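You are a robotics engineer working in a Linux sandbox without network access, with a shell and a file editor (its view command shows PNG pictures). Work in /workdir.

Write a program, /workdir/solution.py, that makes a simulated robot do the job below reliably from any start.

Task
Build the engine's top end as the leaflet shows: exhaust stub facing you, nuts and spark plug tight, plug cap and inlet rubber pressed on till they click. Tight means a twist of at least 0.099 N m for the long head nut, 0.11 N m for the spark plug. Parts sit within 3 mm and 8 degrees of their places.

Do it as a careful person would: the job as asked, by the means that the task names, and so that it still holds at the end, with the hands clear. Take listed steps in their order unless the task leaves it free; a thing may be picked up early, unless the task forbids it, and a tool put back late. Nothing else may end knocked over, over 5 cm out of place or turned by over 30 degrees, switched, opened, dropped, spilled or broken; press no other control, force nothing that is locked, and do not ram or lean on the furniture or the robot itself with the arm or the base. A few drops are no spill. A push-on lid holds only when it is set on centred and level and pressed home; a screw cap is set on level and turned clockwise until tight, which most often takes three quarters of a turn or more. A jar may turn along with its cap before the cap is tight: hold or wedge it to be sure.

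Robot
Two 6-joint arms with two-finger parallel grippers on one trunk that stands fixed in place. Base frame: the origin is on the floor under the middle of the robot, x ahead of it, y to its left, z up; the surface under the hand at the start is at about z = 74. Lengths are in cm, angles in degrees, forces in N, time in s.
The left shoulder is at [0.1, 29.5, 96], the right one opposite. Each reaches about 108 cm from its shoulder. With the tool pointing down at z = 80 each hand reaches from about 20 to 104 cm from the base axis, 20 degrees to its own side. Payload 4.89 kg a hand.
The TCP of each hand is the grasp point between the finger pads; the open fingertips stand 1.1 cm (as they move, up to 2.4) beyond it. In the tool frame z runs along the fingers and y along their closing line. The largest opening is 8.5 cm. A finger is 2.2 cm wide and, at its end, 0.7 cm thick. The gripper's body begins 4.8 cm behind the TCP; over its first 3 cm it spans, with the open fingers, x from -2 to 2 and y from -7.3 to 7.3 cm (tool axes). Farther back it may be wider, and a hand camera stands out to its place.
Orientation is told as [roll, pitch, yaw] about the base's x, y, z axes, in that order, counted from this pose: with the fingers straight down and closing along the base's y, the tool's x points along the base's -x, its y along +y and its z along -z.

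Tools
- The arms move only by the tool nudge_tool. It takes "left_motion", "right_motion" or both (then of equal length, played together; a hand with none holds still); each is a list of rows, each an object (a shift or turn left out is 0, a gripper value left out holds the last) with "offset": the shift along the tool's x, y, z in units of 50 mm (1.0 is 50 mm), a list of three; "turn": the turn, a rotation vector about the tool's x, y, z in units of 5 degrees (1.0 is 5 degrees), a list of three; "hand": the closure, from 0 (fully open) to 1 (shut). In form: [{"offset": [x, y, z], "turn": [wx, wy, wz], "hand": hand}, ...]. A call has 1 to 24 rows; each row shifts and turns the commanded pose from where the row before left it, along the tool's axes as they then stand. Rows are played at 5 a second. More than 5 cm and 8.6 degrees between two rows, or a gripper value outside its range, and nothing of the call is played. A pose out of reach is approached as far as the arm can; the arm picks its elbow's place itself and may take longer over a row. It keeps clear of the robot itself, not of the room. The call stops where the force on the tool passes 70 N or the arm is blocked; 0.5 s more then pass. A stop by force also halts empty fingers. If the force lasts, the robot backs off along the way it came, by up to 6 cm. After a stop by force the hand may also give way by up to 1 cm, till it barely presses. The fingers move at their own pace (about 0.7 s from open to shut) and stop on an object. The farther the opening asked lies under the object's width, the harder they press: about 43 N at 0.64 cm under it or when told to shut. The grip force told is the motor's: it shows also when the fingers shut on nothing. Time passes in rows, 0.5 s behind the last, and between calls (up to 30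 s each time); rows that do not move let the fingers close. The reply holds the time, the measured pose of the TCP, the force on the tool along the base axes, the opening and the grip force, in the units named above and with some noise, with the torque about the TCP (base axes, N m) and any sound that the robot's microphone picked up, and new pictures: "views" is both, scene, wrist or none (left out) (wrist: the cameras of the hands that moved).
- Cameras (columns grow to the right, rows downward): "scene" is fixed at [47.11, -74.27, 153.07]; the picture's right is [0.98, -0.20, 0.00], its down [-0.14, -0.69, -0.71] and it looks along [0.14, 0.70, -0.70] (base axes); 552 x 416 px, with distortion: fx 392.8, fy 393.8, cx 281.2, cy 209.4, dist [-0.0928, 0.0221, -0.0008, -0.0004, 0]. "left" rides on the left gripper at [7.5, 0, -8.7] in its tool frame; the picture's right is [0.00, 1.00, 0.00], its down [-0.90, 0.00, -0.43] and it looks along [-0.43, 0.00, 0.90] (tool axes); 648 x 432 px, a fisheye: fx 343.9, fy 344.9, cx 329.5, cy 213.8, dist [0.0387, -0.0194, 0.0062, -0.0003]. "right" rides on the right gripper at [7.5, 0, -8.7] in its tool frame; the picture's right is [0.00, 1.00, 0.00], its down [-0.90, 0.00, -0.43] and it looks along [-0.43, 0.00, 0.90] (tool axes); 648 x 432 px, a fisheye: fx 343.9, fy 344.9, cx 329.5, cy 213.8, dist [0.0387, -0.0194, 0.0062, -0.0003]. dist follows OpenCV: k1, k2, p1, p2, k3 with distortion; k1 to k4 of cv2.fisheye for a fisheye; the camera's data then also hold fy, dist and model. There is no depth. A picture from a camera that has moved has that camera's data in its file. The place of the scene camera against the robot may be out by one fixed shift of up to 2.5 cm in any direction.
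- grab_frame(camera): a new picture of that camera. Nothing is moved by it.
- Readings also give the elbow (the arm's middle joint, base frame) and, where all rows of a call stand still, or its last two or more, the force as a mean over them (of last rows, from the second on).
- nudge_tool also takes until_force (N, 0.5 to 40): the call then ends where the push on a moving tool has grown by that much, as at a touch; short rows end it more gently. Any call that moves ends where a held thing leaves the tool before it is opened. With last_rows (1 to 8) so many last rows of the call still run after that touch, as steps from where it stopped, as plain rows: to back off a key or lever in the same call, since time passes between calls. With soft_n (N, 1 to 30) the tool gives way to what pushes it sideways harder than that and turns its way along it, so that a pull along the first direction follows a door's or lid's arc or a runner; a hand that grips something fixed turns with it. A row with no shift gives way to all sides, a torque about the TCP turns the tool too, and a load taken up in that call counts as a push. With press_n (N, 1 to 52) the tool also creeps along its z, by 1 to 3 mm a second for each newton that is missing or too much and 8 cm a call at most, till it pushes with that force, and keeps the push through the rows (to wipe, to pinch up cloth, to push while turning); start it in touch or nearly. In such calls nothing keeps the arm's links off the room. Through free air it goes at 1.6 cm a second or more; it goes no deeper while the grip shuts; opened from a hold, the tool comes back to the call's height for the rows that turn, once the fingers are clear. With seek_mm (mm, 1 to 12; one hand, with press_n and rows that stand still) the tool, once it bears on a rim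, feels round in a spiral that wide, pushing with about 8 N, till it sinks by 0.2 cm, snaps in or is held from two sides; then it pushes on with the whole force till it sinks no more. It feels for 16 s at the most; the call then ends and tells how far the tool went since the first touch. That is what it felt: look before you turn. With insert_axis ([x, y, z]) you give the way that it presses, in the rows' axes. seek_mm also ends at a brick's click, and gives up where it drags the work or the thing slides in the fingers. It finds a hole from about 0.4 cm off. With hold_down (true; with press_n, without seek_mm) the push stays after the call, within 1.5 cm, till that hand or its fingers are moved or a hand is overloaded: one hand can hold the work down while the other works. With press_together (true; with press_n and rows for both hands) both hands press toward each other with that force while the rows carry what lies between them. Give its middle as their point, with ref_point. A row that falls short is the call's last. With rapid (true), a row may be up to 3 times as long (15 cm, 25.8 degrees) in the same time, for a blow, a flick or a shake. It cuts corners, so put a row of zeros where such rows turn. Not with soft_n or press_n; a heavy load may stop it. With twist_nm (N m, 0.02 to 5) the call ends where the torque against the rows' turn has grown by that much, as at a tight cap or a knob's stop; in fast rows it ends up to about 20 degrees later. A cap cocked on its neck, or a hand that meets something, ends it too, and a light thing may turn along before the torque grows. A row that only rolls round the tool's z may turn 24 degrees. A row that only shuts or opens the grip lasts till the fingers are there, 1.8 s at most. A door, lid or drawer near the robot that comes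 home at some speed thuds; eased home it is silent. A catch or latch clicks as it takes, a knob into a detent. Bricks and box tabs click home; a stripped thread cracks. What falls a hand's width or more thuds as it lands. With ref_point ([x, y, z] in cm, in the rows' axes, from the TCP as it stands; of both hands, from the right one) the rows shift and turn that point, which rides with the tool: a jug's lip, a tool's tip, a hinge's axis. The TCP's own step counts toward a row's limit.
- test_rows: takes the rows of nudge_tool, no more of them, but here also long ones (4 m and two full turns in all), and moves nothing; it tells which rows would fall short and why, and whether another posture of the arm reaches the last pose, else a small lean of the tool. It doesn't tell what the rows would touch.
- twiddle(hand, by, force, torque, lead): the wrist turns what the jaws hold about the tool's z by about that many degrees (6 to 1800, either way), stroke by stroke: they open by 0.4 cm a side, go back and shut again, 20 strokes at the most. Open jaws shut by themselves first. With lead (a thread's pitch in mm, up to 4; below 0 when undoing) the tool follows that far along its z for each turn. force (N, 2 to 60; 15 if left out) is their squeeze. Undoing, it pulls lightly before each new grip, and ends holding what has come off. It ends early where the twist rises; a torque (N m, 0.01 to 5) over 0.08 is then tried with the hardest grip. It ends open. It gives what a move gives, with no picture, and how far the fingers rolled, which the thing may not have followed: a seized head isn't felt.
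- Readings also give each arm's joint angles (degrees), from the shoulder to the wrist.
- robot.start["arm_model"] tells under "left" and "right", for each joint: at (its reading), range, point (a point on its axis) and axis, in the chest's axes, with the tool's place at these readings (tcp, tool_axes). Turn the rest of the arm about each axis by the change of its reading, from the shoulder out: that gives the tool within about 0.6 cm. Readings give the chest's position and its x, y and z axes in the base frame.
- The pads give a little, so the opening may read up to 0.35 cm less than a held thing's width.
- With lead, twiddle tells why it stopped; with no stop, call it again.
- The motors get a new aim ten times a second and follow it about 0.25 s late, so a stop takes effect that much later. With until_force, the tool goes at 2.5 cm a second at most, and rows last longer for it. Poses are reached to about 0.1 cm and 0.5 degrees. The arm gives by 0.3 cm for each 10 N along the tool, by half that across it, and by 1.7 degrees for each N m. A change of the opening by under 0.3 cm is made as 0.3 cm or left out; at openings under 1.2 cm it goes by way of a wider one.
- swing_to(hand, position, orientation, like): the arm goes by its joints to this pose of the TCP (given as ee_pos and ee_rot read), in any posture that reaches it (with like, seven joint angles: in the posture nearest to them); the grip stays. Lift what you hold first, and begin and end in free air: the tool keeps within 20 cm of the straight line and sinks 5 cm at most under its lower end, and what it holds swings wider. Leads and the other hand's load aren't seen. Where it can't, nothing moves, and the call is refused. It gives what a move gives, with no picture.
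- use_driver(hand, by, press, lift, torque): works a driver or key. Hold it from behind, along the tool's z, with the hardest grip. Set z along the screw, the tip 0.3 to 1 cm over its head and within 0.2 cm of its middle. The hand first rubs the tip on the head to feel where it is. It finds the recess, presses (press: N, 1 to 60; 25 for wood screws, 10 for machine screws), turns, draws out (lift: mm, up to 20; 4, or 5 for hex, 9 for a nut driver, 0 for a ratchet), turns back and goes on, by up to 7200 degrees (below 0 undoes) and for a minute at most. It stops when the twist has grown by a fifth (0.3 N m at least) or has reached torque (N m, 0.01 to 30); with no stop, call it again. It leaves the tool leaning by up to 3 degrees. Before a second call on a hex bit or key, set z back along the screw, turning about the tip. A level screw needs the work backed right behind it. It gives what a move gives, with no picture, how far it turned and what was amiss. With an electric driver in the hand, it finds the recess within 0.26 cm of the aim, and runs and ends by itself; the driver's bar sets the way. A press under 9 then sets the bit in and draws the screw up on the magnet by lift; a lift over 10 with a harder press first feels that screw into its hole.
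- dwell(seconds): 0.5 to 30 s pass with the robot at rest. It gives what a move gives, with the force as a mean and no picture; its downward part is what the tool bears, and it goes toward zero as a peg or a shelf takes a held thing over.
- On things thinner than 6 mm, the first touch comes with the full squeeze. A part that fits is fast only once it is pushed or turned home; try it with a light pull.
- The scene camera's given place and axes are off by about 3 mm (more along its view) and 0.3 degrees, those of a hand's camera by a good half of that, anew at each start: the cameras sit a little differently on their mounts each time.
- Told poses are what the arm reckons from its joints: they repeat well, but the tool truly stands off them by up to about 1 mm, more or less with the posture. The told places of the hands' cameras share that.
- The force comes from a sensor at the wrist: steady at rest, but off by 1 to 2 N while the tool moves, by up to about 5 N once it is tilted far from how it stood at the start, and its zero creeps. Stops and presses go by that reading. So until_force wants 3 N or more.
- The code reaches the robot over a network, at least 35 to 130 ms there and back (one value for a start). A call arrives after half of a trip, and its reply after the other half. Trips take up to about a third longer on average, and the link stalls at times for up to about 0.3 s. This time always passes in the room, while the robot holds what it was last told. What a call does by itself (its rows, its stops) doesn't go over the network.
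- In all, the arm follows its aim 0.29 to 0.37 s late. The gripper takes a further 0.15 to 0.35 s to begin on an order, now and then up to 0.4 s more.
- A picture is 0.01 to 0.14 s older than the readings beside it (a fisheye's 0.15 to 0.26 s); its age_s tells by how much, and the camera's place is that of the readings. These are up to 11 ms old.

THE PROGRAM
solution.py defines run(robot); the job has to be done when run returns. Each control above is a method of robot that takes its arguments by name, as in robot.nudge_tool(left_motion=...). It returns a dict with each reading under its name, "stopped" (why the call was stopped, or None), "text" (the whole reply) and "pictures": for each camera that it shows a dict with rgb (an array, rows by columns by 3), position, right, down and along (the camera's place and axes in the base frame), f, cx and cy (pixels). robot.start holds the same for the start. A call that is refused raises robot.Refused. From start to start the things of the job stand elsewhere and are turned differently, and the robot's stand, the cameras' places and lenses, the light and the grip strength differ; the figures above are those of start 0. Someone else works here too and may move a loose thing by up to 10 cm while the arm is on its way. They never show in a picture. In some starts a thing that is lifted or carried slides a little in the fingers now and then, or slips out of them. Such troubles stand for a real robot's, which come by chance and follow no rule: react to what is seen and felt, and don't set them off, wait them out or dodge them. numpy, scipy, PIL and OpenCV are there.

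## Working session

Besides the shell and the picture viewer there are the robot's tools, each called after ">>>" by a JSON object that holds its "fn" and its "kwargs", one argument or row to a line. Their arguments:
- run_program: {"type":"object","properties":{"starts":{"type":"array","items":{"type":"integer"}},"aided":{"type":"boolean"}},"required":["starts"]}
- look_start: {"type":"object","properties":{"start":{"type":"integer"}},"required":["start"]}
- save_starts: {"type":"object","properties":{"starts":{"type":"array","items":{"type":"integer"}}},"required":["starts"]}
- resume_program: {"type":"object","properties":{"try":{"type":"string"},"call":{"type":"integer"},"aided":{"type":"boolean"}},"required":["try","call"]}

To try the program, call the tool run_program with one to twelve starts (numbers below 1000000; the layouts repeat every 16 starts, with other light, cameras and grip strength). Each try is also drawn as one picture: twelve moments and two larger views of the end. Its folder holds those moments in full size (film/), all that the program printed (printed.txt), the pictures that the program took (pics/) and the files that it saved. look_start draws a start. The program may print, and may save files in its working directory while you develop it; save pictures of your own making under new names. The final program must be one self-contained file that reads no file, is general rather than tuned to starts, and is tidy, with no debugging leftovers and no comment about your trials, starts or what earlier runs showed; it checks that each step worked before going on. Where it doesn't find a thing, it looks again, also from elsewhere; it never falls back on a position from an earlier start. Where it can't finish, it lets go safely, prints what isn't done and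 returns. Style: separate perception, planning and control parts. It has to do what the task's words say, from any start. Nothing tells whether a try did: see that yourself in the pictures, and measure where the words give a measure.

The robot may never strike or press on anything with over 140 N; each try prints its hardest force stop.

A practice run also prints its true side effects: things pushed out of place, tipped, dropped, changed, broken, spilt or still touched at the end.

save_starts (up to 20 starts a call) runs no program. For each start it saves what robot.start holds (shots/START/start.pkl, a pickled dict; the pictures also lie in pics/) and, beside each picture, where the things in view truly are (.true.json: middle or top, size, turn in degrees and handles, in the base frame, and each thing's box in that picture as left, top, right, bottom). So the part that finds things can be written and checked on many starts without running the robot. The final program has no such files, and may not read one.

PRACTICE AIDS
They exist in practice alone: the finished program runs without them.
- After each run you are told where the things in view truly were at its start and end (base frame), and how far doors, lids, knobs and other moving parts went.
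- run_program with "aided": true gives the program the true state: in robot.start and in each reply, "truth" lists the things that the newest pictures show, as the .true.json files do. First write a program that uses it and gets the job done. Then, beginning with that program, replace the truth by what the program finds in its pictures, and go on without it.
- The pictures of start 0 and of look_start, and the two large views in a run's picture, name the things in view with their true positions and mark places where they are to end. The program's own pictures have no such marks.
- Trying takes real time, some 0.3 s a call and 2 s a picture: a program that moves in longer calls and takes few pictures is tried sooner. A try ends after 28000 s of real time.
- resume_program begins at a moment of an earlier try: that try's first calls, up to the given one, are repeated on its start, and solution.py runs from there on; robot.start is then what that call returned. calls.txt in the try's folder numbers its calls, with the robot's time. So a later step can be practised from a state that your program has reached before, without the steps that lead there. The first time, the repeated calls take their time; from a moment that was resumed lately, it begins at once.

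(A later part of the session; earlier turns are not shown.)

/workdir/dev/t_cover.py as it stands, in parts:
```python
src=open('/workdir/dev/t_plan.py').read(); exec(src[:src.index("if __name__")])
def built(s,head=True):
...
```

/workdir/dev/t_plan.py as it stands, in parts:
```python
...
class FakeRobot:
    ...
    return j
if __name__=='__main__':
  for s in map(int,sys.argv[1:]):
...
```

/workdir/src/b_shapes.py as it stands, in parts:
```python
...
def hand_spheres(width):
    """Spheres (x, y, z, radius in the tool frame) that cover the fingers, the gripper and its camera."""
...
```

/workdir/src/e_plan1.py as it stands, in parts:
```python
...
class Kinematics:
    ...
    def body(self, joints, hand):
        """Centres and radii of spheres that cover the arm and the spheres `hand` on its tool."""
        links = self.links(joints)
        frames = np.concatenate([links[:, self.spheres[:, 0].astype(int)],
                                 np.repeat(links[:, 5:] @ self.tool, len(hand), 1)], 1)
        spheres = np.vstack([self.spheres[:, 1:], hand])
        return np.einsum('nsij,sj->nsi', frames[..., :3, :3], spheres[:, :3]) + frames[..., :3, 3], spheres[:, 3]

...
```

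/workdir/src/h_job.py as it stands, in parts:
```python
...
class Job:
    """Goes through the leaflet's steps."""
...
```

View /workdir/v/a.png

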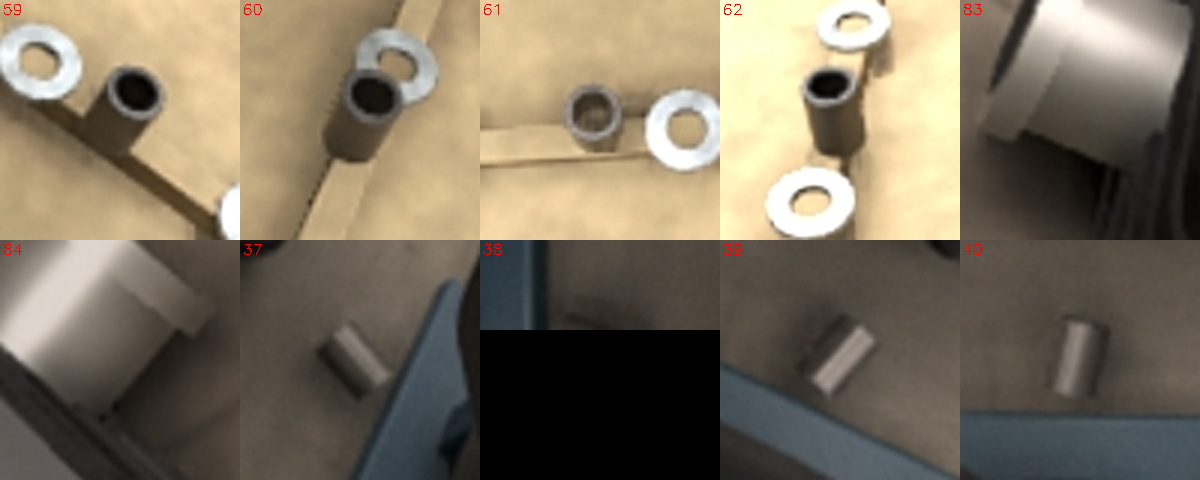

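```bash
cd /workdir; cat > dev/t_a.py <<'E'
src=open('/workdir/dev/t_plan.py').read(); exec(src[:src.index("if __name__")])
j=Job(FakeRobot(46)); a=j.crew.arms[1]; o=j.crew.arms[0]
for q in ([44,29,110,152,126,-74],[50,33,103,138,140,-115],[53.1,34.4,100.1,132.4,145.8,-132.4],[54,43,99,138,149,-142]):
    c,r=a.kinematics.body(np.array(q,float),hand_spheres(8.5)[-6:]); c=c[0]
    D=np.linalg.norm(c[:11,None]-c[None,14:],axis=2)-r[:11,None]-r[14:]
    c2,r2=o.kinematics.body(o.parked,hand_spheres(8.5)); E=np.linalg.norm(c[:,None]-c2[0][None],axis=2)-r[:,None]-r2
    print(q,'self %.1f'%D.min(),np.unravel_index(D.argmin(),D.shape)[0],np.unravel_index(D.argmin(),D.shape)[1]+14,'other %.1f'%E.min(),np.unravel_index(E.argmin(),E.shape)[0],np.unravel_index(E.argmin(),E.shape)[1],'min x',(c[:,0]-r).round(0)[[2,3,10,14,18]],c[18].round(0))
print(o.parked.round(0),c2[0][-6:].round(0).tolist())
E
OMP_NUM_THREADS=1 python3 dev/t_a.py; grep -h "SETBACK the right arm did not get through (None)" -A1 runs/029_start46/log.txt | grep route | sed 's/.*target//' | cut -c1-150
```

```text
[44, 29, 110, 152, 126, -74] self 1.0 10 15 other 23.2 18 0 min x [ 3. 14. 32. 23. 31.] [ 36.   7. 108.]
[50, 33, 103, 138, 140, -115] self 1.0 10 15 other 18.6 18 0 min x [ 2. 14. 31. 22. 28.] [ 33.  14. 105.]
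[53.1, 34.4, 100.1, 132.4, 145.8, -132.4] self 1.0 10 15 other 16.0 18 0 min x [ 1. 13. 30. 20. 26.] [ 31.  17. 104.]
[54, 43, 99, 138, 149, -142] self 1.0 10 15 other 19.4 18 0 min x [ 3. 16. 30. 20. 26.] [31. 18. 97.]
[-27. -18. 109.  90.  90. -27.] [[44.0, 46.0, 123.0], [44.0, 46.0, 127.0], [44.0, 46.0, 130.0], [48.0, 46.0, 122.0], [40.0, 46.0, 123.0], [36.0, 46.0, 122.0]]
 [47.88  4.07 82.38] z[ 0.67 -0.53 -0.52] y33 at [48.2   3.23 89.62] z[ 0.65 -0.51 -0.56] y22 [  53.1   34.4  100.1  132.4  145.8 -132.4]
 [47.88  4.07 82.38] z[ 0.67 -0.53 -0.52] y33 at [50.92  2.22 87.11] z[ 0.67 -0.53 -0.52] y33 [  51.2   38.9   99.9  139.2  148.6 -147.5]
 [47.88  4.07 82.38] z[ 0.67 -0.53 -0.52] y33 at [51.02  2.06 87.26] z[ 0.67 -0.53 -0.52] y33 [  51.    38.7  100.1  139.8  148.8 -148.2]
 [47.88  4.07 82.38] z[ 0.67 -0.53 -0.52] y33 at [50.68  2.31 86.71] z[ 0.67 -0.53 -0.52] y33 [  51.4   39.2  100.1  139.8  148.5 -147.4]
 [47.88  4.07 82.38] z[ 0.67 -0.53 -0.52] y33 at [50.91  2.22 87.12] z[ 0.67 -0.53 -0.52] y33 [  51.2   38.9  100.1  139.7  148.8 -147.6]
```

```bash
cd /workdir && wc -l src/*.py && ls && ls dev && cat build.py && ls runs 2>/dev/null | tail -30
```

```text
   266 src/a_geometry.py
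   269 src/b_shapes.py
   184 src/c_fit.py
   292 src/d_find.py
   156 src/e_plan1.py
    40 src/e_plan2_sight.py
   401 src/e_plan3_grasp.py
   232 src/f_control.py
   142 src/g_scout.py
   413 src/h_job.py
  2395 total
__pycache__
bak
bak.sh
build.py
dev
log.txt
mont.py
pics
pr.sh
runs
shots
solution.py
src
start0
v
_state.py
ba.py
base0.py
chaos.py
ed.py
engines.pkl
lg.py
lib.py
lint.py
m_eng.py
m_parts.py
m_parts2.py
m_parts3.py
mkresume.py
pads.py
s1.py
show.py
surveys.pkl
t_a.py
t_arm.py
t_arm2.py
t_block.py
t_block2.py
t_board.py
t_close.py
t_cop.py
t_cover.py
t_cue.py
t_dowel.py
t_held.py
t_held2.py
t_held3.py
t_map.py
t_plan.py
t_rub.py
t_shove.py
t_shove2.py
t_table.py
t_tumb.py
t_w.py
t_world.py
trace.py
world1.pkl
world10.pkl
world12.pkl
world14.pkl
world16.pkl
world18.pkl
world20.pkl
world23.pkl
world25.pkl
world27.pkl
world3.pkl
world5.pkl
world6.pkl
world8.pkl
x1.py
x10.py
x11.py
x2.py
x20.py
x3.py
x4.py
x5.py
x6.py
x7.py
x8.py
x9.py
xlib.py
import sys, glob
parts=sorted(glob.glob('/workdir/src/*.py'))+sys.argv[1:]
open('/workdir/solution.py','w').write(''.join(open(p).read() for p in parts))
019_start3
019_start7
020_start7
021_start32
021_start34
021_start35
021_start36
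021_start38
021_start39
021_start40
021_start41
021_start42
021_start44
021_start45
021_start47
022_start36
023_start36
024_start36
025_start36
026_start36
027_start36
028_start36
029_start37
029_start43
029_start46
029_start48
029_start49
029_start50
029_start52
029_start54
```

```bash
cd /workdir && cat src/g_scout.py
```

```text
# ======================================================================================
# Control: taking the pictures that perception needs
# ======================================================================================

TABLE = 74.0
STOCK = {ENGINE: 1, LEAFLET: 1, BOARD: 1, RACK: 1, BARREL: 1, HEAD: 1, GREEN: 1, COPPER: 1,
         RUBBER: 1, CAP: 1, NUT: 4, PLUG: 1, WASHER: 4, DOWEL: 2}


class Scout:
    """Looks for things with the hand cameras and keeps the world up to date."""

    AREA = (-34, -68), (34, 52)
    OUTLOOKS = {'left': [((-16, 0), (-26, 4)), ((14, 4), (8, 14)), ((6, 26), (0, 30)), ((-16, 26), (-24, 28))],
                'right': [((-16, -16), (-24, -18)), ((14, -10), (8, -20)), ((8, -40), (0, -42)), ((-16, -40), (-24, -42))]}

    def __init__(self, crew):
        self.crew, self.world = crew, crew.world
        self.guesses, self.blanks = [], []
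        self.surveys, self.maybe_aloft = 0, False

    def view_from(self, arm, target, eyes, costs, floor=None):
        planner = self.crew.planner(arm, [FULL_OPENING], self.world.things, floor)
        tools = vantages(planner, arm.mount, arm.joints, target, eyes, costs, self.world.relief())
        self.crew.travel(arm, tools, FULL_OPENING, floor)
        return arm.look()

    def close_views(self, arm, target, distance, taken=()):
        """Two views of a point from different sides."""
        views = []
        for _ in range(2):
            views.append(self.view_from(arm, target, *close_eyes(target, distance, [*taken, *views])))
        return views

    def overviews(self, middle):
        """Views from high up that cover the table round `middle`; each survey takes them from other places."""
        aside = 9 * min(self.surveys, 1) * level(130 * self.surveys)
        offsets = lattice(15, 5, (-3, 0, 4))
        floor = None if self.world.loose(ENGINE) else self.world.table + 27.5
        self.surveys += 1
        views = []
        for arm in self.crew.arms:
            for target, eye in self.OUTLOOKS[arm.side]:
                with contextlib.suppress(Setback):
                    views.append((arm, self.view_from(arm, middle + (*target, 0), middle + (*eye, 40) + aside + offsets,
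                                                      np.linalg.norm(offsets, axis=1) / 12, floor)))
        return views

    def begin(self):
        """Measures the cameras' seats and finds the crankcase, and then all else."""
        views = [(arm, arm.look()) for arm in self.crew.arms]
        middle = np.r_[np.mean([arm.kinematics.points[0][:2] for arm in self.crew.arms], 0) + (68, 0), self.world.table]
        engines = detect(ENGINE, Mosaic([view for _, view in views], middle[:2] - 33, middle[:2] + 33, self.world.table), self.world, 1)
        if engines and engines[0].belief > 0.05:
            middle = engines[0].pose[:3, 3]
        for _ in range(3):
            views += self.overviews(middle)
            for arm in self.crew.arms:
                own = [view for bearer, view in views if bearer is arm]
                arm.mount = measure_mount([view for view in own if view.width > FULL_OPENING - 0.2] or own)
                for view in own:
                    view.seat(arm.mount)
            self.take_stock([view for _, view in views], middle, STOCK)
            if self.world.loose(ENGINE):
                return
        raise Setback('the crankcase was not found')

    def take_stock(self, views, middle, kinds):
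        """Finds anew the loose things of these kinds; the less likely finds are kept as guesses."""
        world = self.world
        world.things = [thing for thing in world.things if thing.fitted or thing.kind not in kinds]
        self.guesses = [thing for thing in self.guesses if thing.kind not in kinds]
        mosaic = Mosaic(views, *(middle[:2] + self.AREA), world.table)
        world.outline = mosaic.table_outline(world.table)
        for kind in kinds:
            wanted = STOCK[kind] - sum(thing.kind is kind for thing in world.things)
            found = detect(kind, mosaic, world, wanted + (4 if kind.little else 1)) if wanted > 0 else []
            for thing in found:
                thing.contrast *= 0.4 ** sum(other is kind and flat_distance(spot, thing.middle) < 1.2 for other, spot in self.blanks)
                if not kind.height:
                    thing.pose = upright((*thing.pose[:2, 3], world.table), heading(thing.pose[:3, 0]))
            found = sorted((thing for thing in found if thing.belief > 0.04), key=lambda thing: -thing.belief)
            world.things += found[:wanted]
            self.guesses += found[wanted:]

    def note_lost(self, kind, point):
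        """Expects a part that has fallen from this point on the floor below it, or on the engine."""
        self.world.things.append(Thing(kind, pose((*point[:2], self.world.floor(point)))))
        self.maybe_aloft = flat_distance(point, self.world.engine[:3, 3]) < 14

    def search_engine(self, kind):
        """Looks whether a part has stayed on top of the engine; gives it or None."""
        top = apply(self.world.engine, (0, 0, max(self.world.ledges)))
        arm = min(self.crew.arms, key=lambda arm: flat_distance(arm.kinematics.points[0], top))
        views = self.close_views(arm, top, 22)
        thing = detect_aloft(kind, views + self.close_views(arm, top, 22, views), self.world)
        if thing:
            self.world.things.append(thing)
        return thing

    def candidates(self, kind):
        """Loose things that may be of this kind, the likeliest first; looks again if none is known."""
        if self.maybe_aloft and not self.world.loose(kind):
            self.maybe_aloft = False
            self.search_engine(kind)
        guesses = [thing for thing in self.guesses if thing.kind is kind and thing.belief > 0.1]
        if guesses and not self.world.loose(kind):
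            self.guesses.remove(guesses[0])
            self.world.things.append(guesses[0])
        if not self.world.loose(kind):
            middle = self.world.engine[:3, 3]
            self.take_stock([view for _, view in self.overviews(middle)], middle, [kind for kind in STOCK if kind.height])
        if not self.world.loose(kind):
            raise Setback(f'no {kind.name} was found')
        return sorted(self.world.loose(kind), key=lambda thing: -thing.belief)

    def close_up(self, arm, thing):
        """Looks closely at a thing, or for it nearby if it has been moved; gives it as it is now."""
        world, views = self.world, []
        if thing.middle[2] > world.table + 10:
            world.things.remove(thing)
            thing = self.search_engine(thing.kind)
            if thing:
                return thing
            raise Setback('the part is no longer on the engine')
        for _ in range(4):
            views += self.close_views(arm, thing.middle, (19 if thing.small else 25) + 3 * len(views), views)
            world.things.remove(thing)
            mosaic = Mosaic(views, thing.middle[:2] - 17, thing.middle[:2] + 17, world.table)
            found = min(filter(is_sure, detect(thing.kind, mosaic, world, 3, thing.middle)), default=None,
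                        key=lambda other: flat_distance(other.middle, thing.middle) - 30 * other.belief)
            if not found and len(views) > 2:
                self.blanks.append((thing.kind, thing.middle))
                break
            world.things.append(found or thing)
            if found and flat_distance(found.middle, thing.middle) < 2.5:
                return found
            if found:
                thing, views = found, []
        raise Setback(f'the {thing.kind.name} is not where it seemed to be')
```

```bash
cd /workdir && cat src/h_job.py
```

```text
# ======================================================================================
# Control: handling one part
# ======================================================================================

class Handler:
    """Takes parts up, sets them on the crankcase and puts them down."""

    def __init__(self, crew):
        self.crew, self.world = crew, crew.world
        self.failures = []

    def come_to(self, arm, tool, back, slack=0.35):
        """Brings the open fingers from above down to a pose; draws back if they meet something."""
        way = way_out(tool, back)
        arm.settle(moved(way[2], 1.2 * back))
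        for _ in range(2):
            if not arm.slide(way[2], tool, step=0.35, until_force=5)['stopped'] or gap(arm.tool, tool)[0] < slack:
                return
        self.failures.append(tool)
        arm.slide(*way[2:])
        raise Setback('the fingers met something on their way down')

    def pick(self, arm, thing, grips):
        """Takes a thing in the first of the grips that the hand can get to, and lifts it."""
        kind, grips = thing.kind, [grip for grip in grips if grip.opening == grips[0].opening]
        grip = grips[self.crew.travel(arm, (way_out(grip.tool, grip.back)[-1] for grip in grips), grips[0].opening)]
        fit = fit_again(thing, arm.look(), self.world)
        if fit.support < 0.55 * thing.support:
            raise Setback(f'the {kind.name} has moved')
        seen = fit.pose @ inverse(thing.pose)
        grip = replace(grip, part=seen @ grip.part, tool=seen @ grip.tool)
        self.come_to(arm, grip.tool, grip.back)
        if grip.shallow:
            arm.slide(moved(arm.aim, -0.5 * Z), step=0.05, until_force=3)
            arm.slide(moved(arm.aim, 0.04 * Z))
        arm.set_width(grip.width - 0.15 if grip.shallow else HANDLES[kind].squeeze * (0.85 if grip.span else 1))
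        arm.wait()
        if not arm.grips(grip.width * (0.85 if grip.span else 1), grip.span):
            self.failures.append(grip.tool)
            arm.set_width(grip.opening)
            arm.slide(*way_out(grip.tool, grip.back)[2:])
            raise Setback(f'the fingers missed the {kind.name}')
        self.world.things.remove(thing)
        arm.load = Load(kind, grip, moved(grip.hold, apply(inverse(arm.tool), grip.tool[:3, 3]) * [1, 0, 1]), arm.width)
        way = way_out(arm.aim, grip.back)
        if grip.shallow:
            arm.slide(way[1], step=0.25)
            arm.set_width(0)
        arm.slide(*way[1:])
        if not grip.span:
            self.check_hold(arm, arm.look())

    def check_hold(self, arm, view):
        """Finds how the part lies in the fingers now."""
        load = arm.load
        if not arm.grips(load.width):
            raise Setback(f'the {load.kind.name} slipped out')
        load.hold = fit_held(load.kind, view, load.hold).pose

    def aim_at(self, arm, place):
        """Brings the held part right above its place; gives the setting and the crankcase as seen from there."""
        load = arm.load
        for _ in range(3):
            settings = settings_for(self.crew.planners(arm), place, self.world.engine, load.hold, load.width, arm.joints)
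            hovers = (setting.tool(self.world.engine, place.entry + HOVER, load.hold) for setting in settings)
            setting = settings[self.crew.travel(arm, hovers)]
            view, planned = arm.look(), load.hold
            self.check_hold(arm, view)
            engine = fit_engine([view], self.world, [(load.kind.shape, view.tool @ load.hold)]).pose
            distance, angle = gap(planned, load.hold)
            if distance < 0.3 and angle < 4:
                arm.settle(setting.tool(engine, place.entry + 0.3, load.hold))
                return setting, engine
        raise Setback(f'the {load.kind.name} keeps sliding in the fingers')

    def lower(self, arm, place, engine):
        """Lowers the held part along its guide, feeling for the way where it catches."""
        def height():
            return (inverse(engine) @ arm.tool @ arm.load.hold)[2, 3]
        caught = None
        for _ in range(8):
            entering = height() > place.entry - 0.5
            goal = max(place.release, place.entry - 0.8) if entering else place.release
            reply = arm.slide(moved(arm.aim, (goal - height()) * Z), step=0.15 if entering else 0.4, until_force=4 if entering else 6)
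            if reply['stopped'] and height() > place.release + place.slack:
                if caught is not None and caught - height() < 0.15:
                    arm.press(8, 4, seek_mm=3)
                caught = height()
            if not arm.grips(arm.load.width):
                raise Setback(f'the {place.kind.name} slipped out')
            if height() < place.release + place.slack:
                if reply['stopped'] or self.is_guided(arm):
                    return
                break
        arm.slide(moved(arm.aim, (place.entry + HOVER - height()) * Z), step=0.5)
        raise Setback(f'the {place.kind.name} does not go on')

    @staticmethod
    def is_guided(arm):
        """Feels whether something holds the part from the side."""
        start = arm.aim
        reply = arm.slide(start @ shift(y=0.7), step=0.07, until_force=3)
        arm.slide(start)
        return bool(reply['stopped'])

    def let_go(self, arm, opening, back):
        arm.set_width(opening)
        arm.load = None
        arm.slide(moved(arm.aim, 5 * back), step=1.0)

    def put_down(self, arm, grips):
        """Sets the held part down in the first of these grips that the hand can get to; gives the thing."""
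        grip = grips[self.crew.travel(arm, (way_out(grip.tool, grip.back)[-1] for grip in grips))]
        way = way_out(grip.tool, grip.back)
        arm.slide(way[3])
        arm.slide(way[2], moved(grip.tool, -0.6 * Z), step=0.15, until_force=4)
        arm.ease()
        thing = Thing(arm.load.kind, grip.part)
        self.let_go(arm, grip.opening, grip.back)
        self.world.things.append(thing)
        return thing

    def free_places(self, arm):
        """Grips in which the held part could be set down on the bare table, within easy reach."""
        load, shoulder = arm.load, arm.kinematics.points[0]
        handy = shoulder + 65 * unit((arm.tool[:3, 3] - shoulder) * [1, 1, 0])
        spots = free_spots(self.world, handy, np.ptp(load.kind.shape.box, axis=0).max() / 2)[:30:6]
        grips = [grip for spot in spots for grip in grips_at(spot, load.kind, load.grip, load.hold)]
        return clear_grips(self.crew.planners(arm), grips, arm.joints)

    def shove(self, thing):
        """Pushes a part that no grip gets at to where it has more room."""
        arm, shoves = self.crew.best_arm(lambda arm: shoves_for(self.crew.planners(arm, [thing]), self.world, thing, arm.joints))
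        shoves = shunning(shoves[:200], self.failures)
        shove = shoves[self.crew.travel(arm, (way_out(shove.tool, shove.back)[-1] for shove in shoves), 0.0)]
        self.come_to(arm, shove.tool, shove.back)
        self.failures.append(shove.tool)
        if thing.kind.flat:
            arm.slide(moved(arm.aim, -0.6 * Z), step=0.05, until_force=4)
            arm.slide(moved(arm.aim, -0.12 * Z))
        arm.slide(moved(arm.aim, shove.sweep), step=0.4, until_force=12)
        thing.pose = moved(thing.pose, (arm.tool[:3, 3] - shove.tool[:3, 3]) * [1, 1, 0])
        arm.slide(*way_out(arm.aim, shove.back)[1:])


# ======================================================================================
# Control: pressing and screwing a part home
# ======================================================================================

class Fastener:
    """Presses and screws home the parts that sit in their places."""

    def __init__(self, crew, handler):
        self.crew, self.world, self.handler = crew, crew.world, handler

    def come_to(self, arm, options, tool_of, opening, slack=0.35):
        """Brings the fingers to the first option that they can get to; gives it and the shift seen from there."""
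        ways = (way_out(tool_of(option), option.back)[-1] for option in options)
        option = options[self.crew.travel(arm, ways, opening)]
        seen = fit_engine([arm.look()], self.world).pose @ inverse(self.world.engine)
        self.handler.come_to(arm, seen @ tool_of(option), option.back, slack)
        return option, seen

    def fasten(self, thing):
        if thing.kind in THREADS:
            self.screw(thing)
        elif thing.kind is DOWEL:
            self.seat_dowel(thing)
        elif thing.kind in SNAPPING:
            self.press_on_top(thing)

    def press_till_click(self, arm, forces):
        """Presses down, harder each time; tells whether something clicked."""
        clicks = self.crew.link.clicks
        for force in forces:
            if self.crew.link.clicks == clicks:
                arm.press(force)
        return self.crew.link.clicks > clicks

    def press_on_top(self, thing):
        """Presses on a part's top with the fingertips until it clicks."""
        arm, pushes = self.crew.best_arm(lambda arm: pushes_for(self.crew.planners(arm, [thing]), thing, arm.joints))
        self.come_to(arm, pushes, lambda push: push.tool, pushes[0].opening, slack=2.0)
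        clicks = self.crew.link.clicks
        touched = arm.slide(moved(arm.aim, -3.0 * Z), step=0.2, until_force=4)['stopped']
        clicked = self.crew.link.clicks > clicks or touched and self.press_till_click(arm, (15, 30, 52))
        arm.slide(moved(arm.aim, 5 * Z))
        if not touched:
            raise Missing
        if not clicked:
            raise Setback(f'the {thing.kind.name} does not click')

    def seat_dowel(self, thing):
        """Works a dowel into the mouth of its seat, presses on its rim astride the stud and feels whether it is home."""
        grips = shunning(seated_grips(thing), self.handler.failures)
        arm, grips = self.crew.best_arm(lambda arm: clear_grips(self.crew.planners(arm, [thing]), grips, arm.joints))
        grips = [grip for grip in grips if grip.opening == grips[0].opening]
        grip, seen = self.come_to(arm, grips, lambda grip: grip.tool, grips[0].opening)
        home = moved(seen @ grip.tool, DOWEL_OVERLAP * Z)
        arm.set_width(0)
        felt = arm.grips(grip.width)
        if felt:
            arm.press(14, 4, seek_mm=2)
            arm.ease()
        arm.set_width(grip.opening)
        arm.settle(moved(home, 0.8 * Z))
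        arm.set_width(ASTRIDE_STUD)
        for force in (30, 40, 52):
            arm.press(force)
        proud, astride = arm.tool[2, 3] - home[2, 3], arm.width < grip.width - 0.1
        arm.ease()
        self.handler.let_go(arm, grip.opening, grip.back)
        if proud < -0.8 and not felt:
            raise Missing
        if proud > 0.15 or not astride:
            self.handler.failures.append(grip.tool)
            raise Setback('the dowel stands proud of its seat')

    def screw(self, thing):
        """Turns a part down its thread, stroke by stroke, until it is tight."""
        thread = THREADS[thing.kind]
        arm, strokes = self.crew.best_arm(lambda arm: strokes_for(self.crew.planners(arm, [thing]), thing.pose, thread, arm.joints))
        stroke, seen = self.come_to(arm, strokes, lambda stroke: stroke.tool(0), thread.opening)
        try:
            Spanner(arm, replace(stroke, axis=seen @ stroke.axis), thread).turn_until_tight()
        finally:
            self.handler.let_go(arm, thread.opening, Z)


class Spanner:
    """Uses the fingers as a spanner on a part's flats."""

    TIGHT = 0.16  # N m, well above what the job asks
    MOST_TURNS = 10

    def __init__(self, arm, stroke, thread):
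        self.arm, self.stroke, self.thread = arm, stroke, thread
        self.shut, self.open = {'hand': 1.0}, {'hand': arm.closure(thread.opening)}

    def swing(self, degrees, pace=24.0):
        """Rows that take the tool round the part; only an upright tool may go fast."""
        count = math.ceil(abs(degrees) / (pace if self.stroke.upright else min(pace, 8.3)))
        return [self.arm.row(self.stroke.tool(0), self.stroke.tool(degrees / max(count, 1)))] * count

    def go_back(self):
        arm = self.arm
        arm.play([self.open] + self.swing(-self.stroke.angle_of(arm.aim)))
        arm.trim()
        arm.slide(self.stroke.tool(0))

    def twist(self):
        return self.arm.twist(self.stroke.axis[:3, 3])

    def turn_until_tight(self):
        arm, sweep = self.arm, self.stroke.sweep
        self.start_thread()
        for _ in range(round(self.MOST_TURNS * 360 / (2 * sweep))):
            rows = [self.shut] + self.swing(sweep, self.thread.pace) + [self.open] + self.swing(-sweep)
            if arm.play(2 * rows, twist_nm=0.1)['stopped']:
                self.go_back()
                if self.tighten():
                    return
                self.go_back()
        raise Setback('the thread does not take hold')

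    def start_thread(self):
        """A first slow stroke that bears lightly on the part."""
        arm = self.arm
        arm.set_width(0)
        if arm.width < 0.7 * self.thread.flats:
            raise Missing
        if not arm.grips(1.08 * self.thread.flats):
            raise Setback('the fingers missed the flats')
        arm.play(arm.rows([moved(arm.aim, -0.1 * Z)]) + self.swing(self.stroke.sweep, 8.0), twist_nm=0.1)
        self.go_back()

    def tighten(self):
        """Turns on in small steps, over one flat at the most; tells whether the part bore the full twist."""
        arm, slack, twists = self.arm, self.twist(), []
        arm.set_width(0)
        for _ in range(17):
            arm.play(self.swing(4))
            twists.append(self.twist() - slack)
            if len(twists) > 1 and np.mean(twists[-2:]) > self.TIGHT:
                return True
            if len(twists) > 3 and max(twists) < 0.04 and arm.width < self.thread.flats + 0.04:
                break
        return False


# ======================================================================================
# The job
# ======================================================================================

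AWKWARD = 4.0  # the cost of a grip from which on a part is better pushed clear first


class Job:
    """Goes through the leaflet's steps."""

    def __init__(self, robot):
        self.world = World(TABLE)
        self.crew = Crew(Link(robot), self.world)
        self.scout = Scout(self.crew)
        self.handler = Handler(self.crew)
        self.fastener = Fastener(self.crew, self.handler)
        self.steps = list(LEAFLET_STEPS)

    def run(self):
        try:
            self.scout.begin()
            self.build()
            print('The top end is built.')
        except Setback as setback:
            print(f'Stopped: {setback}. Not done: {", ".join(place.kind.name for place in self.steps)}.')
        for arm in self.crew.arms:
            with contextlib.suppress(Setback):
                self.crew.park(arm)

    def build(self):
        while self.steps:
            self.install(self.steps[0])
            self.steps.pop(0)

    def install(self, place):
        for _ in range(3):
            thing, clicked = self.persist(10, lambda: self.set_on(self.fetch(place), place))
            try:
                return None if clicked else self.persist(5, lambda: self.fastener.fasten(thing))
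            except Missing:
                self.world.things.remove(thing)
                self.scout.note_lost(thing.kind, thing.middle)
        raise Setback(f'the {place.kind.name} does not stay in its place')

    def persist(self, attempts, step):
        """Tries a step until it works, with empty hands each time."""
        for left in reversed(range(attempts)):
            try:
                return step()
            except Setback as setback:
                self.free_hands()
                if not left:
                    raise
                print(f'Trying again: {setback}.')

    def free_hands(self):
        """Puts down what a hand holds; a part that has slipped out is to be looked for below the hand."""
        for arm in self.crew.arms:
            for _ in range(3):
                if arm.load and arm.grips(arm.load.width):
                    with contextlib.suppress(Setback):
                        self.handler.put_down(arm, self.handler.free_places(arm)[:5] + [arm.load.grip])
            if arm.load:
                self.scout.note_lost(arm.load.kind, apply(arm.tool @ arm.load.hold, (0, 0, 0)))
                if arm.grips(arm.load.width):
                    arm.slide(moved(arm.aim, (self.world.table - arm.aim[2, 3]) * Z), step=0.4, until_force=4)
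                self.handler.let_go(arm, arm.load.width + 0.9, Z)

    def plan(self, thing, place, moving=True):
        """The better arm for a thing, its grips, and whether they bring the thing straight to its place."""
        floor, failures = float(self.world.floor(thing.middle)), self.handler.failures

        def clear(grips):
            return {arm: clear_grips(self.crew.planners(arm, [thing]), shunning(grips, failures), arm.joints) for arm in self.crew.arms}
        fitting = clear(grips_of(thing, floor))
        plans = {arm: direct_grips(self.crew.planners(arm, [thing]), grips, place, self.world.engine, arm.joints)
                 for arm, grips in fitting.items()}
        direct = any(plans.values())
        if not direct and moving:
            plans = clear(list(moving_grips(thing))) if thing.kind.radius else fitting
        arm = min(plans, key=lambda arm: (plans[arm][0].cost if plans[arm] else np.inf,
                                          flat_distance(arm.kinematics.points[0], thing.middle)))
        return arm, plans[arm], direct

    def fetch(self, place):
        """Takes up a part for this place, after moving it if it lies awkwardly; gives the arm that holds it."""
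        thing = self.scout.candidates(place.kind)[0]
        for _ in range(4):
            thing = self.scout.close_up(self.plan(thing, place)[0], thing)
            arm, grips, direct = self.plan(thing, place)
            if not grips or grips[0].cost > AWKWARD:
                try:
                    self.handler.shove(thing)
                    continue
                except Setback:
                    if not grips:
                        thing.contrast = 0.0
                        raise
            self.handler.pick(arm, thing, grips)
            if direct:
                return arm
            options = self.handler.free_places(arm)
            suited = (grip for grip in options[:24:3] if self.plan(Thing(thing.kind, grip.part), place, False)[2])
            thing = self.handler.put_down(arm, [*itertools.islice(suited, 1), *options])
        raise Setback(f'the {thing.kind.name} can only be held in the wrong way')

    def set_on(self, arm, place):
        """Brings the held part into its place and lets go of it; gives the thing, and whether it has clicked home."""
        kind = place.kind
        setting, engine = self.handler.aim_at(arm, place)
        clicks = self.crew.link.clicks
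        self.handler.lower(arm, place, engine)
        clicked = kind in SNAPPING and (self.crew.link.clicks > clicks or self.fastener.press_till_click(arm, (8, 15)))
        self.handler.let_go(arm, setting.opening, setting.back)
        thing = Thing(kind, self.world.engine @ shift(z=place.seat) @ setting.frame, fitted=True)
        self.world.things.append(thing)
        return thing, clicked


def run(robot):
    Job(robot).run()
```

```bash
cd /workdir && cat src/f_control.py src/e_plan1.py
```

```text
# ======================================================================================
# Control: the link to the robot, one arm with its gripper and camera, and both arms
# ======================================================================================

class Setback(Exception):
    """A step did not go as it was meant to."""


class Missing(Exception):
    """A part that was let go in its place is not there."""


class Link:
    """Calls the robot, keeps its newest readings and counts the clicks that it hears."""

    def __init__(self, robot):
        self.robot, self.readings, self.clicks = robot, dict(robot.start), 0

    def call(self, name, **arguments):
        try:
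            reply = getattr(self.robot, name)(**arguments)
        except self.robot.Refused as refusal:
            raise Setback(f'{name} was refused: {refusal}') from None
        self.readings.update(reply)
        heard = ' '.join(line for line in reply['text'].splitlines() if line.startswith('heard'))
        self.clicks += 'snap' in heard or 'click' in heard
        return reply


@dataclass
class Load:
    kind: Kind
    grip: Grip        # how and where it was taken
    hold: np.ndarray  # its pose in the tool frame
    width: float


class Arm:
    ROWS = 24

    def __init__(self, link, side):
        self.link, self.side = link, side
        start = link.readings
        chest = pose(start['chest position'], np.array(start['chest axes']).T)
        self.kinematics = Kinematics(start['arm_model'][side], chest)
        shoulder = self.kinematics.points[0]
        self.parked = self.kinematics.solve(pose(shoulder * [1, 1.1, 1] + (38, 0, 16)) @ DOWN)[0]
        self.mount = CAMERA_MOUNT
        self.aim = self.tool
        self.load = None

    def reading(self, name):
        return np.array(self.link.readings[f'{self.side}_{name}'], float)

    @property
    def tool(self):
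        spin = Rotation.from_euler('xyz', self.reading('ee_rot'), degrees=True).as_matrix()
        return pose(self.reading('ee_pos'), spin) @ DOWN

    @property
    def joints(self):
        return self.reading('joint angles')[self.kinematics.real]

    @property
    def width(self):
        return float(self.reading('width'))

    @property
    def force(self):
        return self.reading('contact_force')

    def grips(self, width, widest=0.0):
        """Whether the jaws bear on something about this wide, or up to `widest`."""
        play = 0.33 + 0.04 * width
        return width - play < self.width < max(width, widest) + play and self.reading('grasp_force') > 0.5

    @staticmethod
    def closure(width):
        return float(np.interp(width, [0, 0.83, 1.73, 2.52, 4.25, 6.44, 8.53], [1, 0.9, 0.8, 0.7, 0.5, 0.25, 0]))

    @staticmethod
    def row(start, end):
        step = inverse(start) @ end
        spin = Rotation.from_matrix(step[:3, :3]).as_rotvec(degrees=True)
        return {'offset': (step[:3, 3] / 5).round(8).tolist(), 'turn': (spin / 5).round(8).tolist()}

    def rows(self, tools):
        return [self.row(start, end) for start, end in zip([self.aim, *tools], tools)]

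    def play(self, rows, **options):
        """Plays rows until they are through or the robot stops; gives the last reply."""
        reply = None
        for first in range(0, len(rows), self.ROWS):
            batch = rows[first:first + self.ROWS]
            reply = self.link.call('nudge_tool', **{f'{self.side}_motion': batch}, **options)
            for row in batch:
                spin = Rotation.from_rotvec(5 * np.array(row.get('turn', (0, 0, 0))), degrees=True).as_matrix()
                self.aim = self.aim @ pose(5 * np.array(row.get('offset', (0, 0, 0))), spin)
            if reply['stopped'] or 'press_n' in options:
                self.aim = self.tool
                break
        return reply

    def trim(self):
        """Draws the reckoned aim toward the measured pose; for a tool that is at rest in free air."""
        distance, angle = gap(self.aim, self.tool)
        self.aim = blend(self.aim, self.tool, 1.0 if distance > 0.2 or angle > 0.5 else 0.35)

    @staticmethod
    def steps(start, target, step, spin=7.5):
        distance, angle = gap(start, target)
        count = max(1, math.ceil(distance / step), math.ceil(angle / spin))
        return [blend(start, target, (k + 1) / count) for k in range(count)]

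    def slide(self, *targets, step=1.5, **options):
        """Goes straight from pose to pose; gives the reply."""
        tools = [self.aim]
        for target in targets:
            tools += self.steps(tools[-1], target, step)
        return self.play(self.rows(tools[1:]), **options)

    def settle(self, target, within=0.05, tries=3):
        """Comes down onto a pose, anew if the joints, which stick a little, leave the tool beside it."""
        self.slide(target)
        for _ in range(tries):
            self.trim()
            if flat_distance(self.tool[:3, 3], target[:3, 3]) < within and gap(self.tool, target)[0] < 0.12:
                break
            self.slide(moved(target, 0.4 * Z), target)

    def follow(self, route, target, width=None):
        """Goes through the postures of a route and on to the pose `target`; jaws close first, or open last."""
        self.trim()
        tools = [self.aim]
        for start, end in zip(route, route[1:]):
            fine = self.kinematics.tools(np.linspace(start, end, 60))
            distance, angle = np.sum([gap(a, b) for a, b in zip(fine, fine[1:])], 0)
            count = math.ceil(max(distance / 3.6, angle / 6.5, np.abs(end - start)[:3].max() / 6)) + 1
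            shares = np.cumsum(np.r_[0.5, np.ones(count - 1), 0.5]) / count
            for tool in self.kinematics.tools(start + shares[:, None] * (end - start)):
                tools += self.steps(tools[-1], tool, 4.8, 8.4)
        rows = self.rows(tools[1:] + self.steps(tools[-1], target, 4.8, 8.4))
        if width is not None and width < self.width:
            rows[0]['hand'] = self.closure(width)
        elif width is not None:
            rows.append({'hand': self.closure(width)})
        reply = self.play(rows)
        self.trim()
        if not reply['stopped'] and 0.4 < gap(self.tool, target)[0] < 2:
            reply = self.slide(target)
        if reply['stopped'] or gap(self.tool, target)[0] > 1:
            raise Setback(f'the {self.side} arm did not get through ({reply["stopped"]})')

    def set_width(self, width):
        return self.play([{'hand': self.closure(width)}, {}])

    def press(self, force, rows=8, **options):
        """Pushes straight down; gives the reply."""
        return self.play([{}] * rows, press_n=force, insert_axis=(self.tool[:3, :3].T @ -Z).tolist(), **options)

    def ease(self):
        """Takes the push off a tool that bears on something."""
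        for _ in range(4):
            if self.force[2] > 4:
                self.slide(moved(self.aim, 0.035 * self.force[2] * Z))
        self.aim = self.tool

    def wait(self, seconds=0.5):
        return self.link.call('dwell', seconds=seconds)

    def twist(self, point):
        """The torque on the tool about the upright through a point."""
        return float(self.reading('wrist_torque')[2] + np.cross((self.tool[:3, 3] - point) / 100, self.force)[2])

    def look(self):
        """A picture taken at rest."""
        self.wait()
        picture = self.link.call('grab_frame', camera=self.side)['pictures'][self.side]
        axes = nearest_rotation(np.array([picture['right'], picture['down'], picture['along']]).T)
        tool = pose(self.reading('ee_pos'), axes @ CAMERA_MOUNT[:3, :3].T)
        return View(picture, tool @ self.mount, tool, self.width)


class Crew:
    """Moves the two arms among the things on the table: one at a time, while the other is parked."""

    def __init__(self, link, world):
        self.link, self.world = link, world
        self.arms = [Arm(link, side) for side in ('left', 'right')]

    def other(self, arm):
        return self.arms[arm is self.arms[0]]

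    def planner(self, arm, widths, things, floor=None, parking=False):
        other = self.other(arm)
        centres, radii = other.kinematics.body(other.joints if parking else other.parked, hand_spheres(FULL_OPENING)[-6:])
        placed = [(thing.kind.shape, thing.pose) for thing in things]
        return Planner(arm.kinematics, np.vstack([hand_spheres(width) for width in widths]),
                       Obstacles(floor or self.world.table, placed, centres[0], radii + 2))

    def planners(self, arm, without=()):
        """Gives planners for some openings among the large things, or among the small ones."""
        things = [thing for thing in self.world.things if thing not in without]
        return lambda widths, small: self.planner(arm, widths, [thing for thing in things if thing.small == small],
                                                  self.world.table - 10 * small)

    def travel(self, arm, tools, width=None, floor=None, parking=False):
        """Goes to the first of these tool poses to which there is a free way, and gives its index."""
        if not parking:
            self.park(self.other(arm))
        planner = self.planner(arm, [min(arm.width, width or arm.width)], self.world.things, floor, parking)
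        if arm.load:
            planner.hand = np.vstack([planner.hand, load_spheres(arm.load.kind, arm.load.hold)])
        for index, tool in enumerate(itertools.islice(tools, 6)):
            route = planner.route(arm.joints, arm.kinematics.solve(tool)[0])
            if route:
                arm.follow(route, tool, width)
                return index
        raise Setback(f'the {arm.side} arm has no free way')

    def best_arm(self, plan):
        """The arm for which `plan` gives the cheapest options, and those options."""
        plans = [(options[0].cost, arm.side, arm, options) for arm in self.arms for options in [plan(arm)] if options]
        if not plans:
            raise Setback('neither hand gets to the part')
        return min(plans)[2:]

    def park(self, arm):
        if np.abs(arm.joints - arm.parked).max() > 3:
            self.travel(arm, arm.kinematics.tools(arm.parked), parking=True)


# ======================================================================================
# Planning: the arms' kinematics, and ways that keep clear of things
# ======================================================================================

def swept_angle(start, end, axis):
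    return np.arctan2(np.sum(np.cross(start, end) * axis, -1), np.sum(start * end, -1))


class Kinematics:
    """An arm whose joints 2 to 4 are parallel, in the posture family (elbow up) in which it starts."""

    MARGINS = np.array([5, 5, 8, 6, 6, 3])

    def __init__(self, model, chest):
        real = [i for i, (low, high) in enumerate(model['range']) if high > low]
        self.real = real
        self.rest = np.array(model['at'], float)[real]
        self.low, self.high = np.array(model['range'], float)[real].T
        self.points = apply(chest, np.array(model['point'])[real])
        self.axes = unit(np.array(model['axis'])[real] @ chest[:3, :3].T)
        self.tool = chest @ pose(model['tcp'], nearest_rotation(np.array(model['tool_axes']).T))
        self.wrist = self.points[5] + self.axes[5] * ((self.points[4] - self.points[5]) @ self.axes[5])
        elbow, forearm_end, knuckle = self.points[2:5]
        spheres = [(1, *(self.points[1] + k * (elbow - self.points[0])), 8.0) for k in (0.5, 0.75, 1)]
        spheres += [(2, *(elbow + k * (forearm_end - elbow)), 6.5) for k in np.linspace(0, 1, 8)]
        spheres += [(3, *(forearm_end + k * (knuckle - forearm_end)), 5.6) for k in (-0.3, 0.35, 0.7)]
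        spheres += [(3, *(knuckle + k * (self.wrist - knuckle)), 5.2) for k in (-0.22, 0.1, 0.4, 0.7)]
        spheres += [(4, *(self.wrist + k * self.tool[:3, 2]), 4.9) for k in (-2.2, 1, 4.2)]
        self.spheres = np.array(spheres)

    def links(self, joints):
        """How each link has moved from where it was at the start, for rows of joint angles."""
        angles = np.radians(np.atleast_2d(joints) - self.rest)
        motion, motions = np.eye(4), []
        for point, axis, angle in zip(self.points, self.axes, angles.T):
            step = np.tile(np.eye(4), (len(angle), 1, 1))
            step[:, :3, :3] = Rotation.from_rotvec(angle[:, None] * axis).as_matrix()
            step[:, :3, 3] = point - step[:, :3, :3] @ point
            motion = motion @ step
            motions.append(motion)
        return np.stack(motions, 1)

    def tools(self, joints):
        return self.links(joints)[:, 5] @ self.tool

    def body(self, joints, hand):
        """Centres and radii of spheres that cover the arm and the spheres `hand` on its tool."""
        links = self.links(joints)
        frames = np.concatenate([links[:, self.spheres[:, 0].astype(int)],
                                 np.repeat(links[:, 5:] @ self.tool, len(hand), 1)], 1)
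        spheres = np.vstack([self.spheres[:, 1:], hand])
        return np.einsum('nsij,sj->nsi', frames[..., :3, :3], spheres[:, :3]) + frames[..., :3, 3], spheres[:, 3]

    def solve(self, tools):
        """Joint angles for each tool pose; a row of NaN where the arm does not get there."""
        tools = np.concatenate([self.tool[None], np.reshape(tools, (-1, 4, 4))])
        across, along = tools[:, :3, 0], tools[:, :3, 2]
        wrist = tools[:, :3, :3] @ apply(inverse(self.tool), self.wrist) + tools[:, :3, 3] - self.points[0]
        bearing = np.arctan2(wrist[:, 1], wrist[:, 0])
        side = np.sign(np.cross(wrist[0], self.axes[1])[2])
        with np.errstate(invalid='ignore'):
            slew = bearing + side * np.arccos(wrist[0] @ self.axes[1] / np.hypot(wrist[:, 0], wrist[:, 1]))
            normal = np.c_[np.cos(slew), np.sin(slew), np.zeros(len(slew))]
            link = self.wrist - self.points[4]
            fifth = unit(np.cross(normal, along))
            fifth *= np.sign(fifth[0] @ link)

            def in_plane(vectors):
                return np.sum(vectors * np.cross(Z, normal), 1) + 1j * vectors[..., 2]
            reach = in_plane(wrist - np.linalg.norm(link) * fifth)
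            upper = in_plane(self.points[2] - self.points[0])[0]
            fore = reach[0] - upper
            bend = np.arccos((abs(reach) ** 2 - abs(upper) ** 2 - abs(fore) ** 2) / (2 * abs(upper * fore)))
            bend = np.sign(np.angle(fore / upper)) * (bend - bend[0])
            lift = np.angle(reach / (upper + fore * np.exp(1j * bend)))
            angles = np.c_[slew, lift, bend, np.angle(in_plane(fifth)) - lift - bend,
                           swept_angle(normal, along, fifth), swept_angle(fifth, across, along)]
            senses = np.sign(np.sum(self.axes * [Z, normal[0], normal[0], normal[0], fifth[0], along[0]], 1))
            middle = (self.low + self.high) / 2
            joints = middle + wrap(self.rest + np.degrees(angles[1:] - angles[0]) * senses - middle)
            good = np.all((joints >= self.low + self.MARGINS) & (joints <= self.high - self.MARGINS), 1)
            good &= np.abs(np.sum(normal * along, 1))[1:] < 0.95
        return np.where(good[:, None], joints, np.nan)


class Obstacles:
    """The table, things given as (shape, pose), and spheres."""

    def __init__(self, table, things, centres=np.zeros((0, 3)), radii=np.zeros(0)):
        self.table, self.things, self.centres, self.radii = table, things, centres, radii

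    def clearance(self, centres, radii, enough=4.0):
        """For each row of spheres, its least distance from anything, up to `enough`."""
        least = np.minimum((centres[..., 2] - radii - self.table).min(1), enough)
        for shape, place in self.things:
            least = np.minimum(least, (shape.distance(apply(inverse(place), centres), radii + enough) - radii).min(1))
        for centre, radius in zip(self.centres, self.radii):
            least = np.minimum(least, (np.linalg.norm(centres - centre, axis=-1) - radii).min(1) - radius)
        return least


class Planner:
    """Plans for one arm, whose tool carries the spheres `hand`, among obstacles."""

    WEIGHTS = np.array([1.5, 1.3, 1, 0.6, 0.5, 0.3])

    def __init__(self, kinematics, hand, obstacles):
        self.kinematics, self.hand, self.obstacles = kinematics, hand, obstacles

    def clearance(self, joints):
        joints = np.atleast_2d(joints)
        result = np.full(len(joints), -np.inf)
        reached = np.flatnonzero(~np.isnan(joints).any(1))
        for first in range(0, len(reached), 500):
            some = reached[first:first + 500]
            result[some] = self.obstacles.clearance(*self.kinematics.body(joints[some], self.hand))
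        return result

    def free(self, start, end, margins):
        """Whether the straight way between two postures keeps margins that grow from both ends on."""
        count = int(np.abs((end - start) * self.WEIGHTS).max() / 1.5) + 2
        joints = np.linspace(start, end, count)
        tips = self.kinematics.tools(joints)[:, :3, 3]
        wanted = np.minimum.reduce([np.full(count, 3.0),
                                    margins[0] + 0.25 * np.linalg.norm(tips - tips[0], axis=1),
                                    margins[1] + 0.25 * np.linalg.norm(tips - tips[-1], axis=1)])
        return bool(np.all(self.clearance(joints) >= wanted - 0.05))

    def route(self, start, end):
        """Postures from start to end with free straight ways between them, or None."""
        rooms = np.minimum(self.clearance([start, end]), 3.0)
        first, last = rooms - 0.2 * np.abs(rooms) - 0.05
        if self.free(start, end, (first, last)):
            return [start, end]
        exits = self.detours(start, first)
        entries = self.detours(end, last)
        for out, back in sorted(itertools.product(exits, entries), key=lambda pair: self.length(start, *pair, end))[:150]:
            if self.free(out, back, (first if out is start else 3.0, last if back is end else 3.0)):
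                return [start] + [q for q in (out, back) if q is not start and q is not end] + [end]
        return None

    def detours(self, joints, margin):
        """The posture itself, and freely reached postures above it and nearer to the arm's base."""
        tool = self.kinematics.tools(joints)[0]
        inward = unit((self.kinematics.points[0] - tool[:3, 3]) * [1, 1, 0])
        offsets = [up * Z + back * inward + aside * np.cross(Z, inward)
                   for up in (0, 8, 16, 26, 36) for back in (0, 8, 18, 30) for aside in (-12, 0, 12)]
        trials = self.kinematics.solve([moved(tool, offset) for offset in offsets])
        trials = trials[self.clearance(trials) >= 3.0]
        return [joints] + [q for q in trials if self.free(joints, q, (margin, 3.0))]

    @classmethod
    def length(cls, *postures):
        return float(np.linalg.norm(np.diff(postures, axis=0) * cls.WEIGHTS, axis=1).sum())
```

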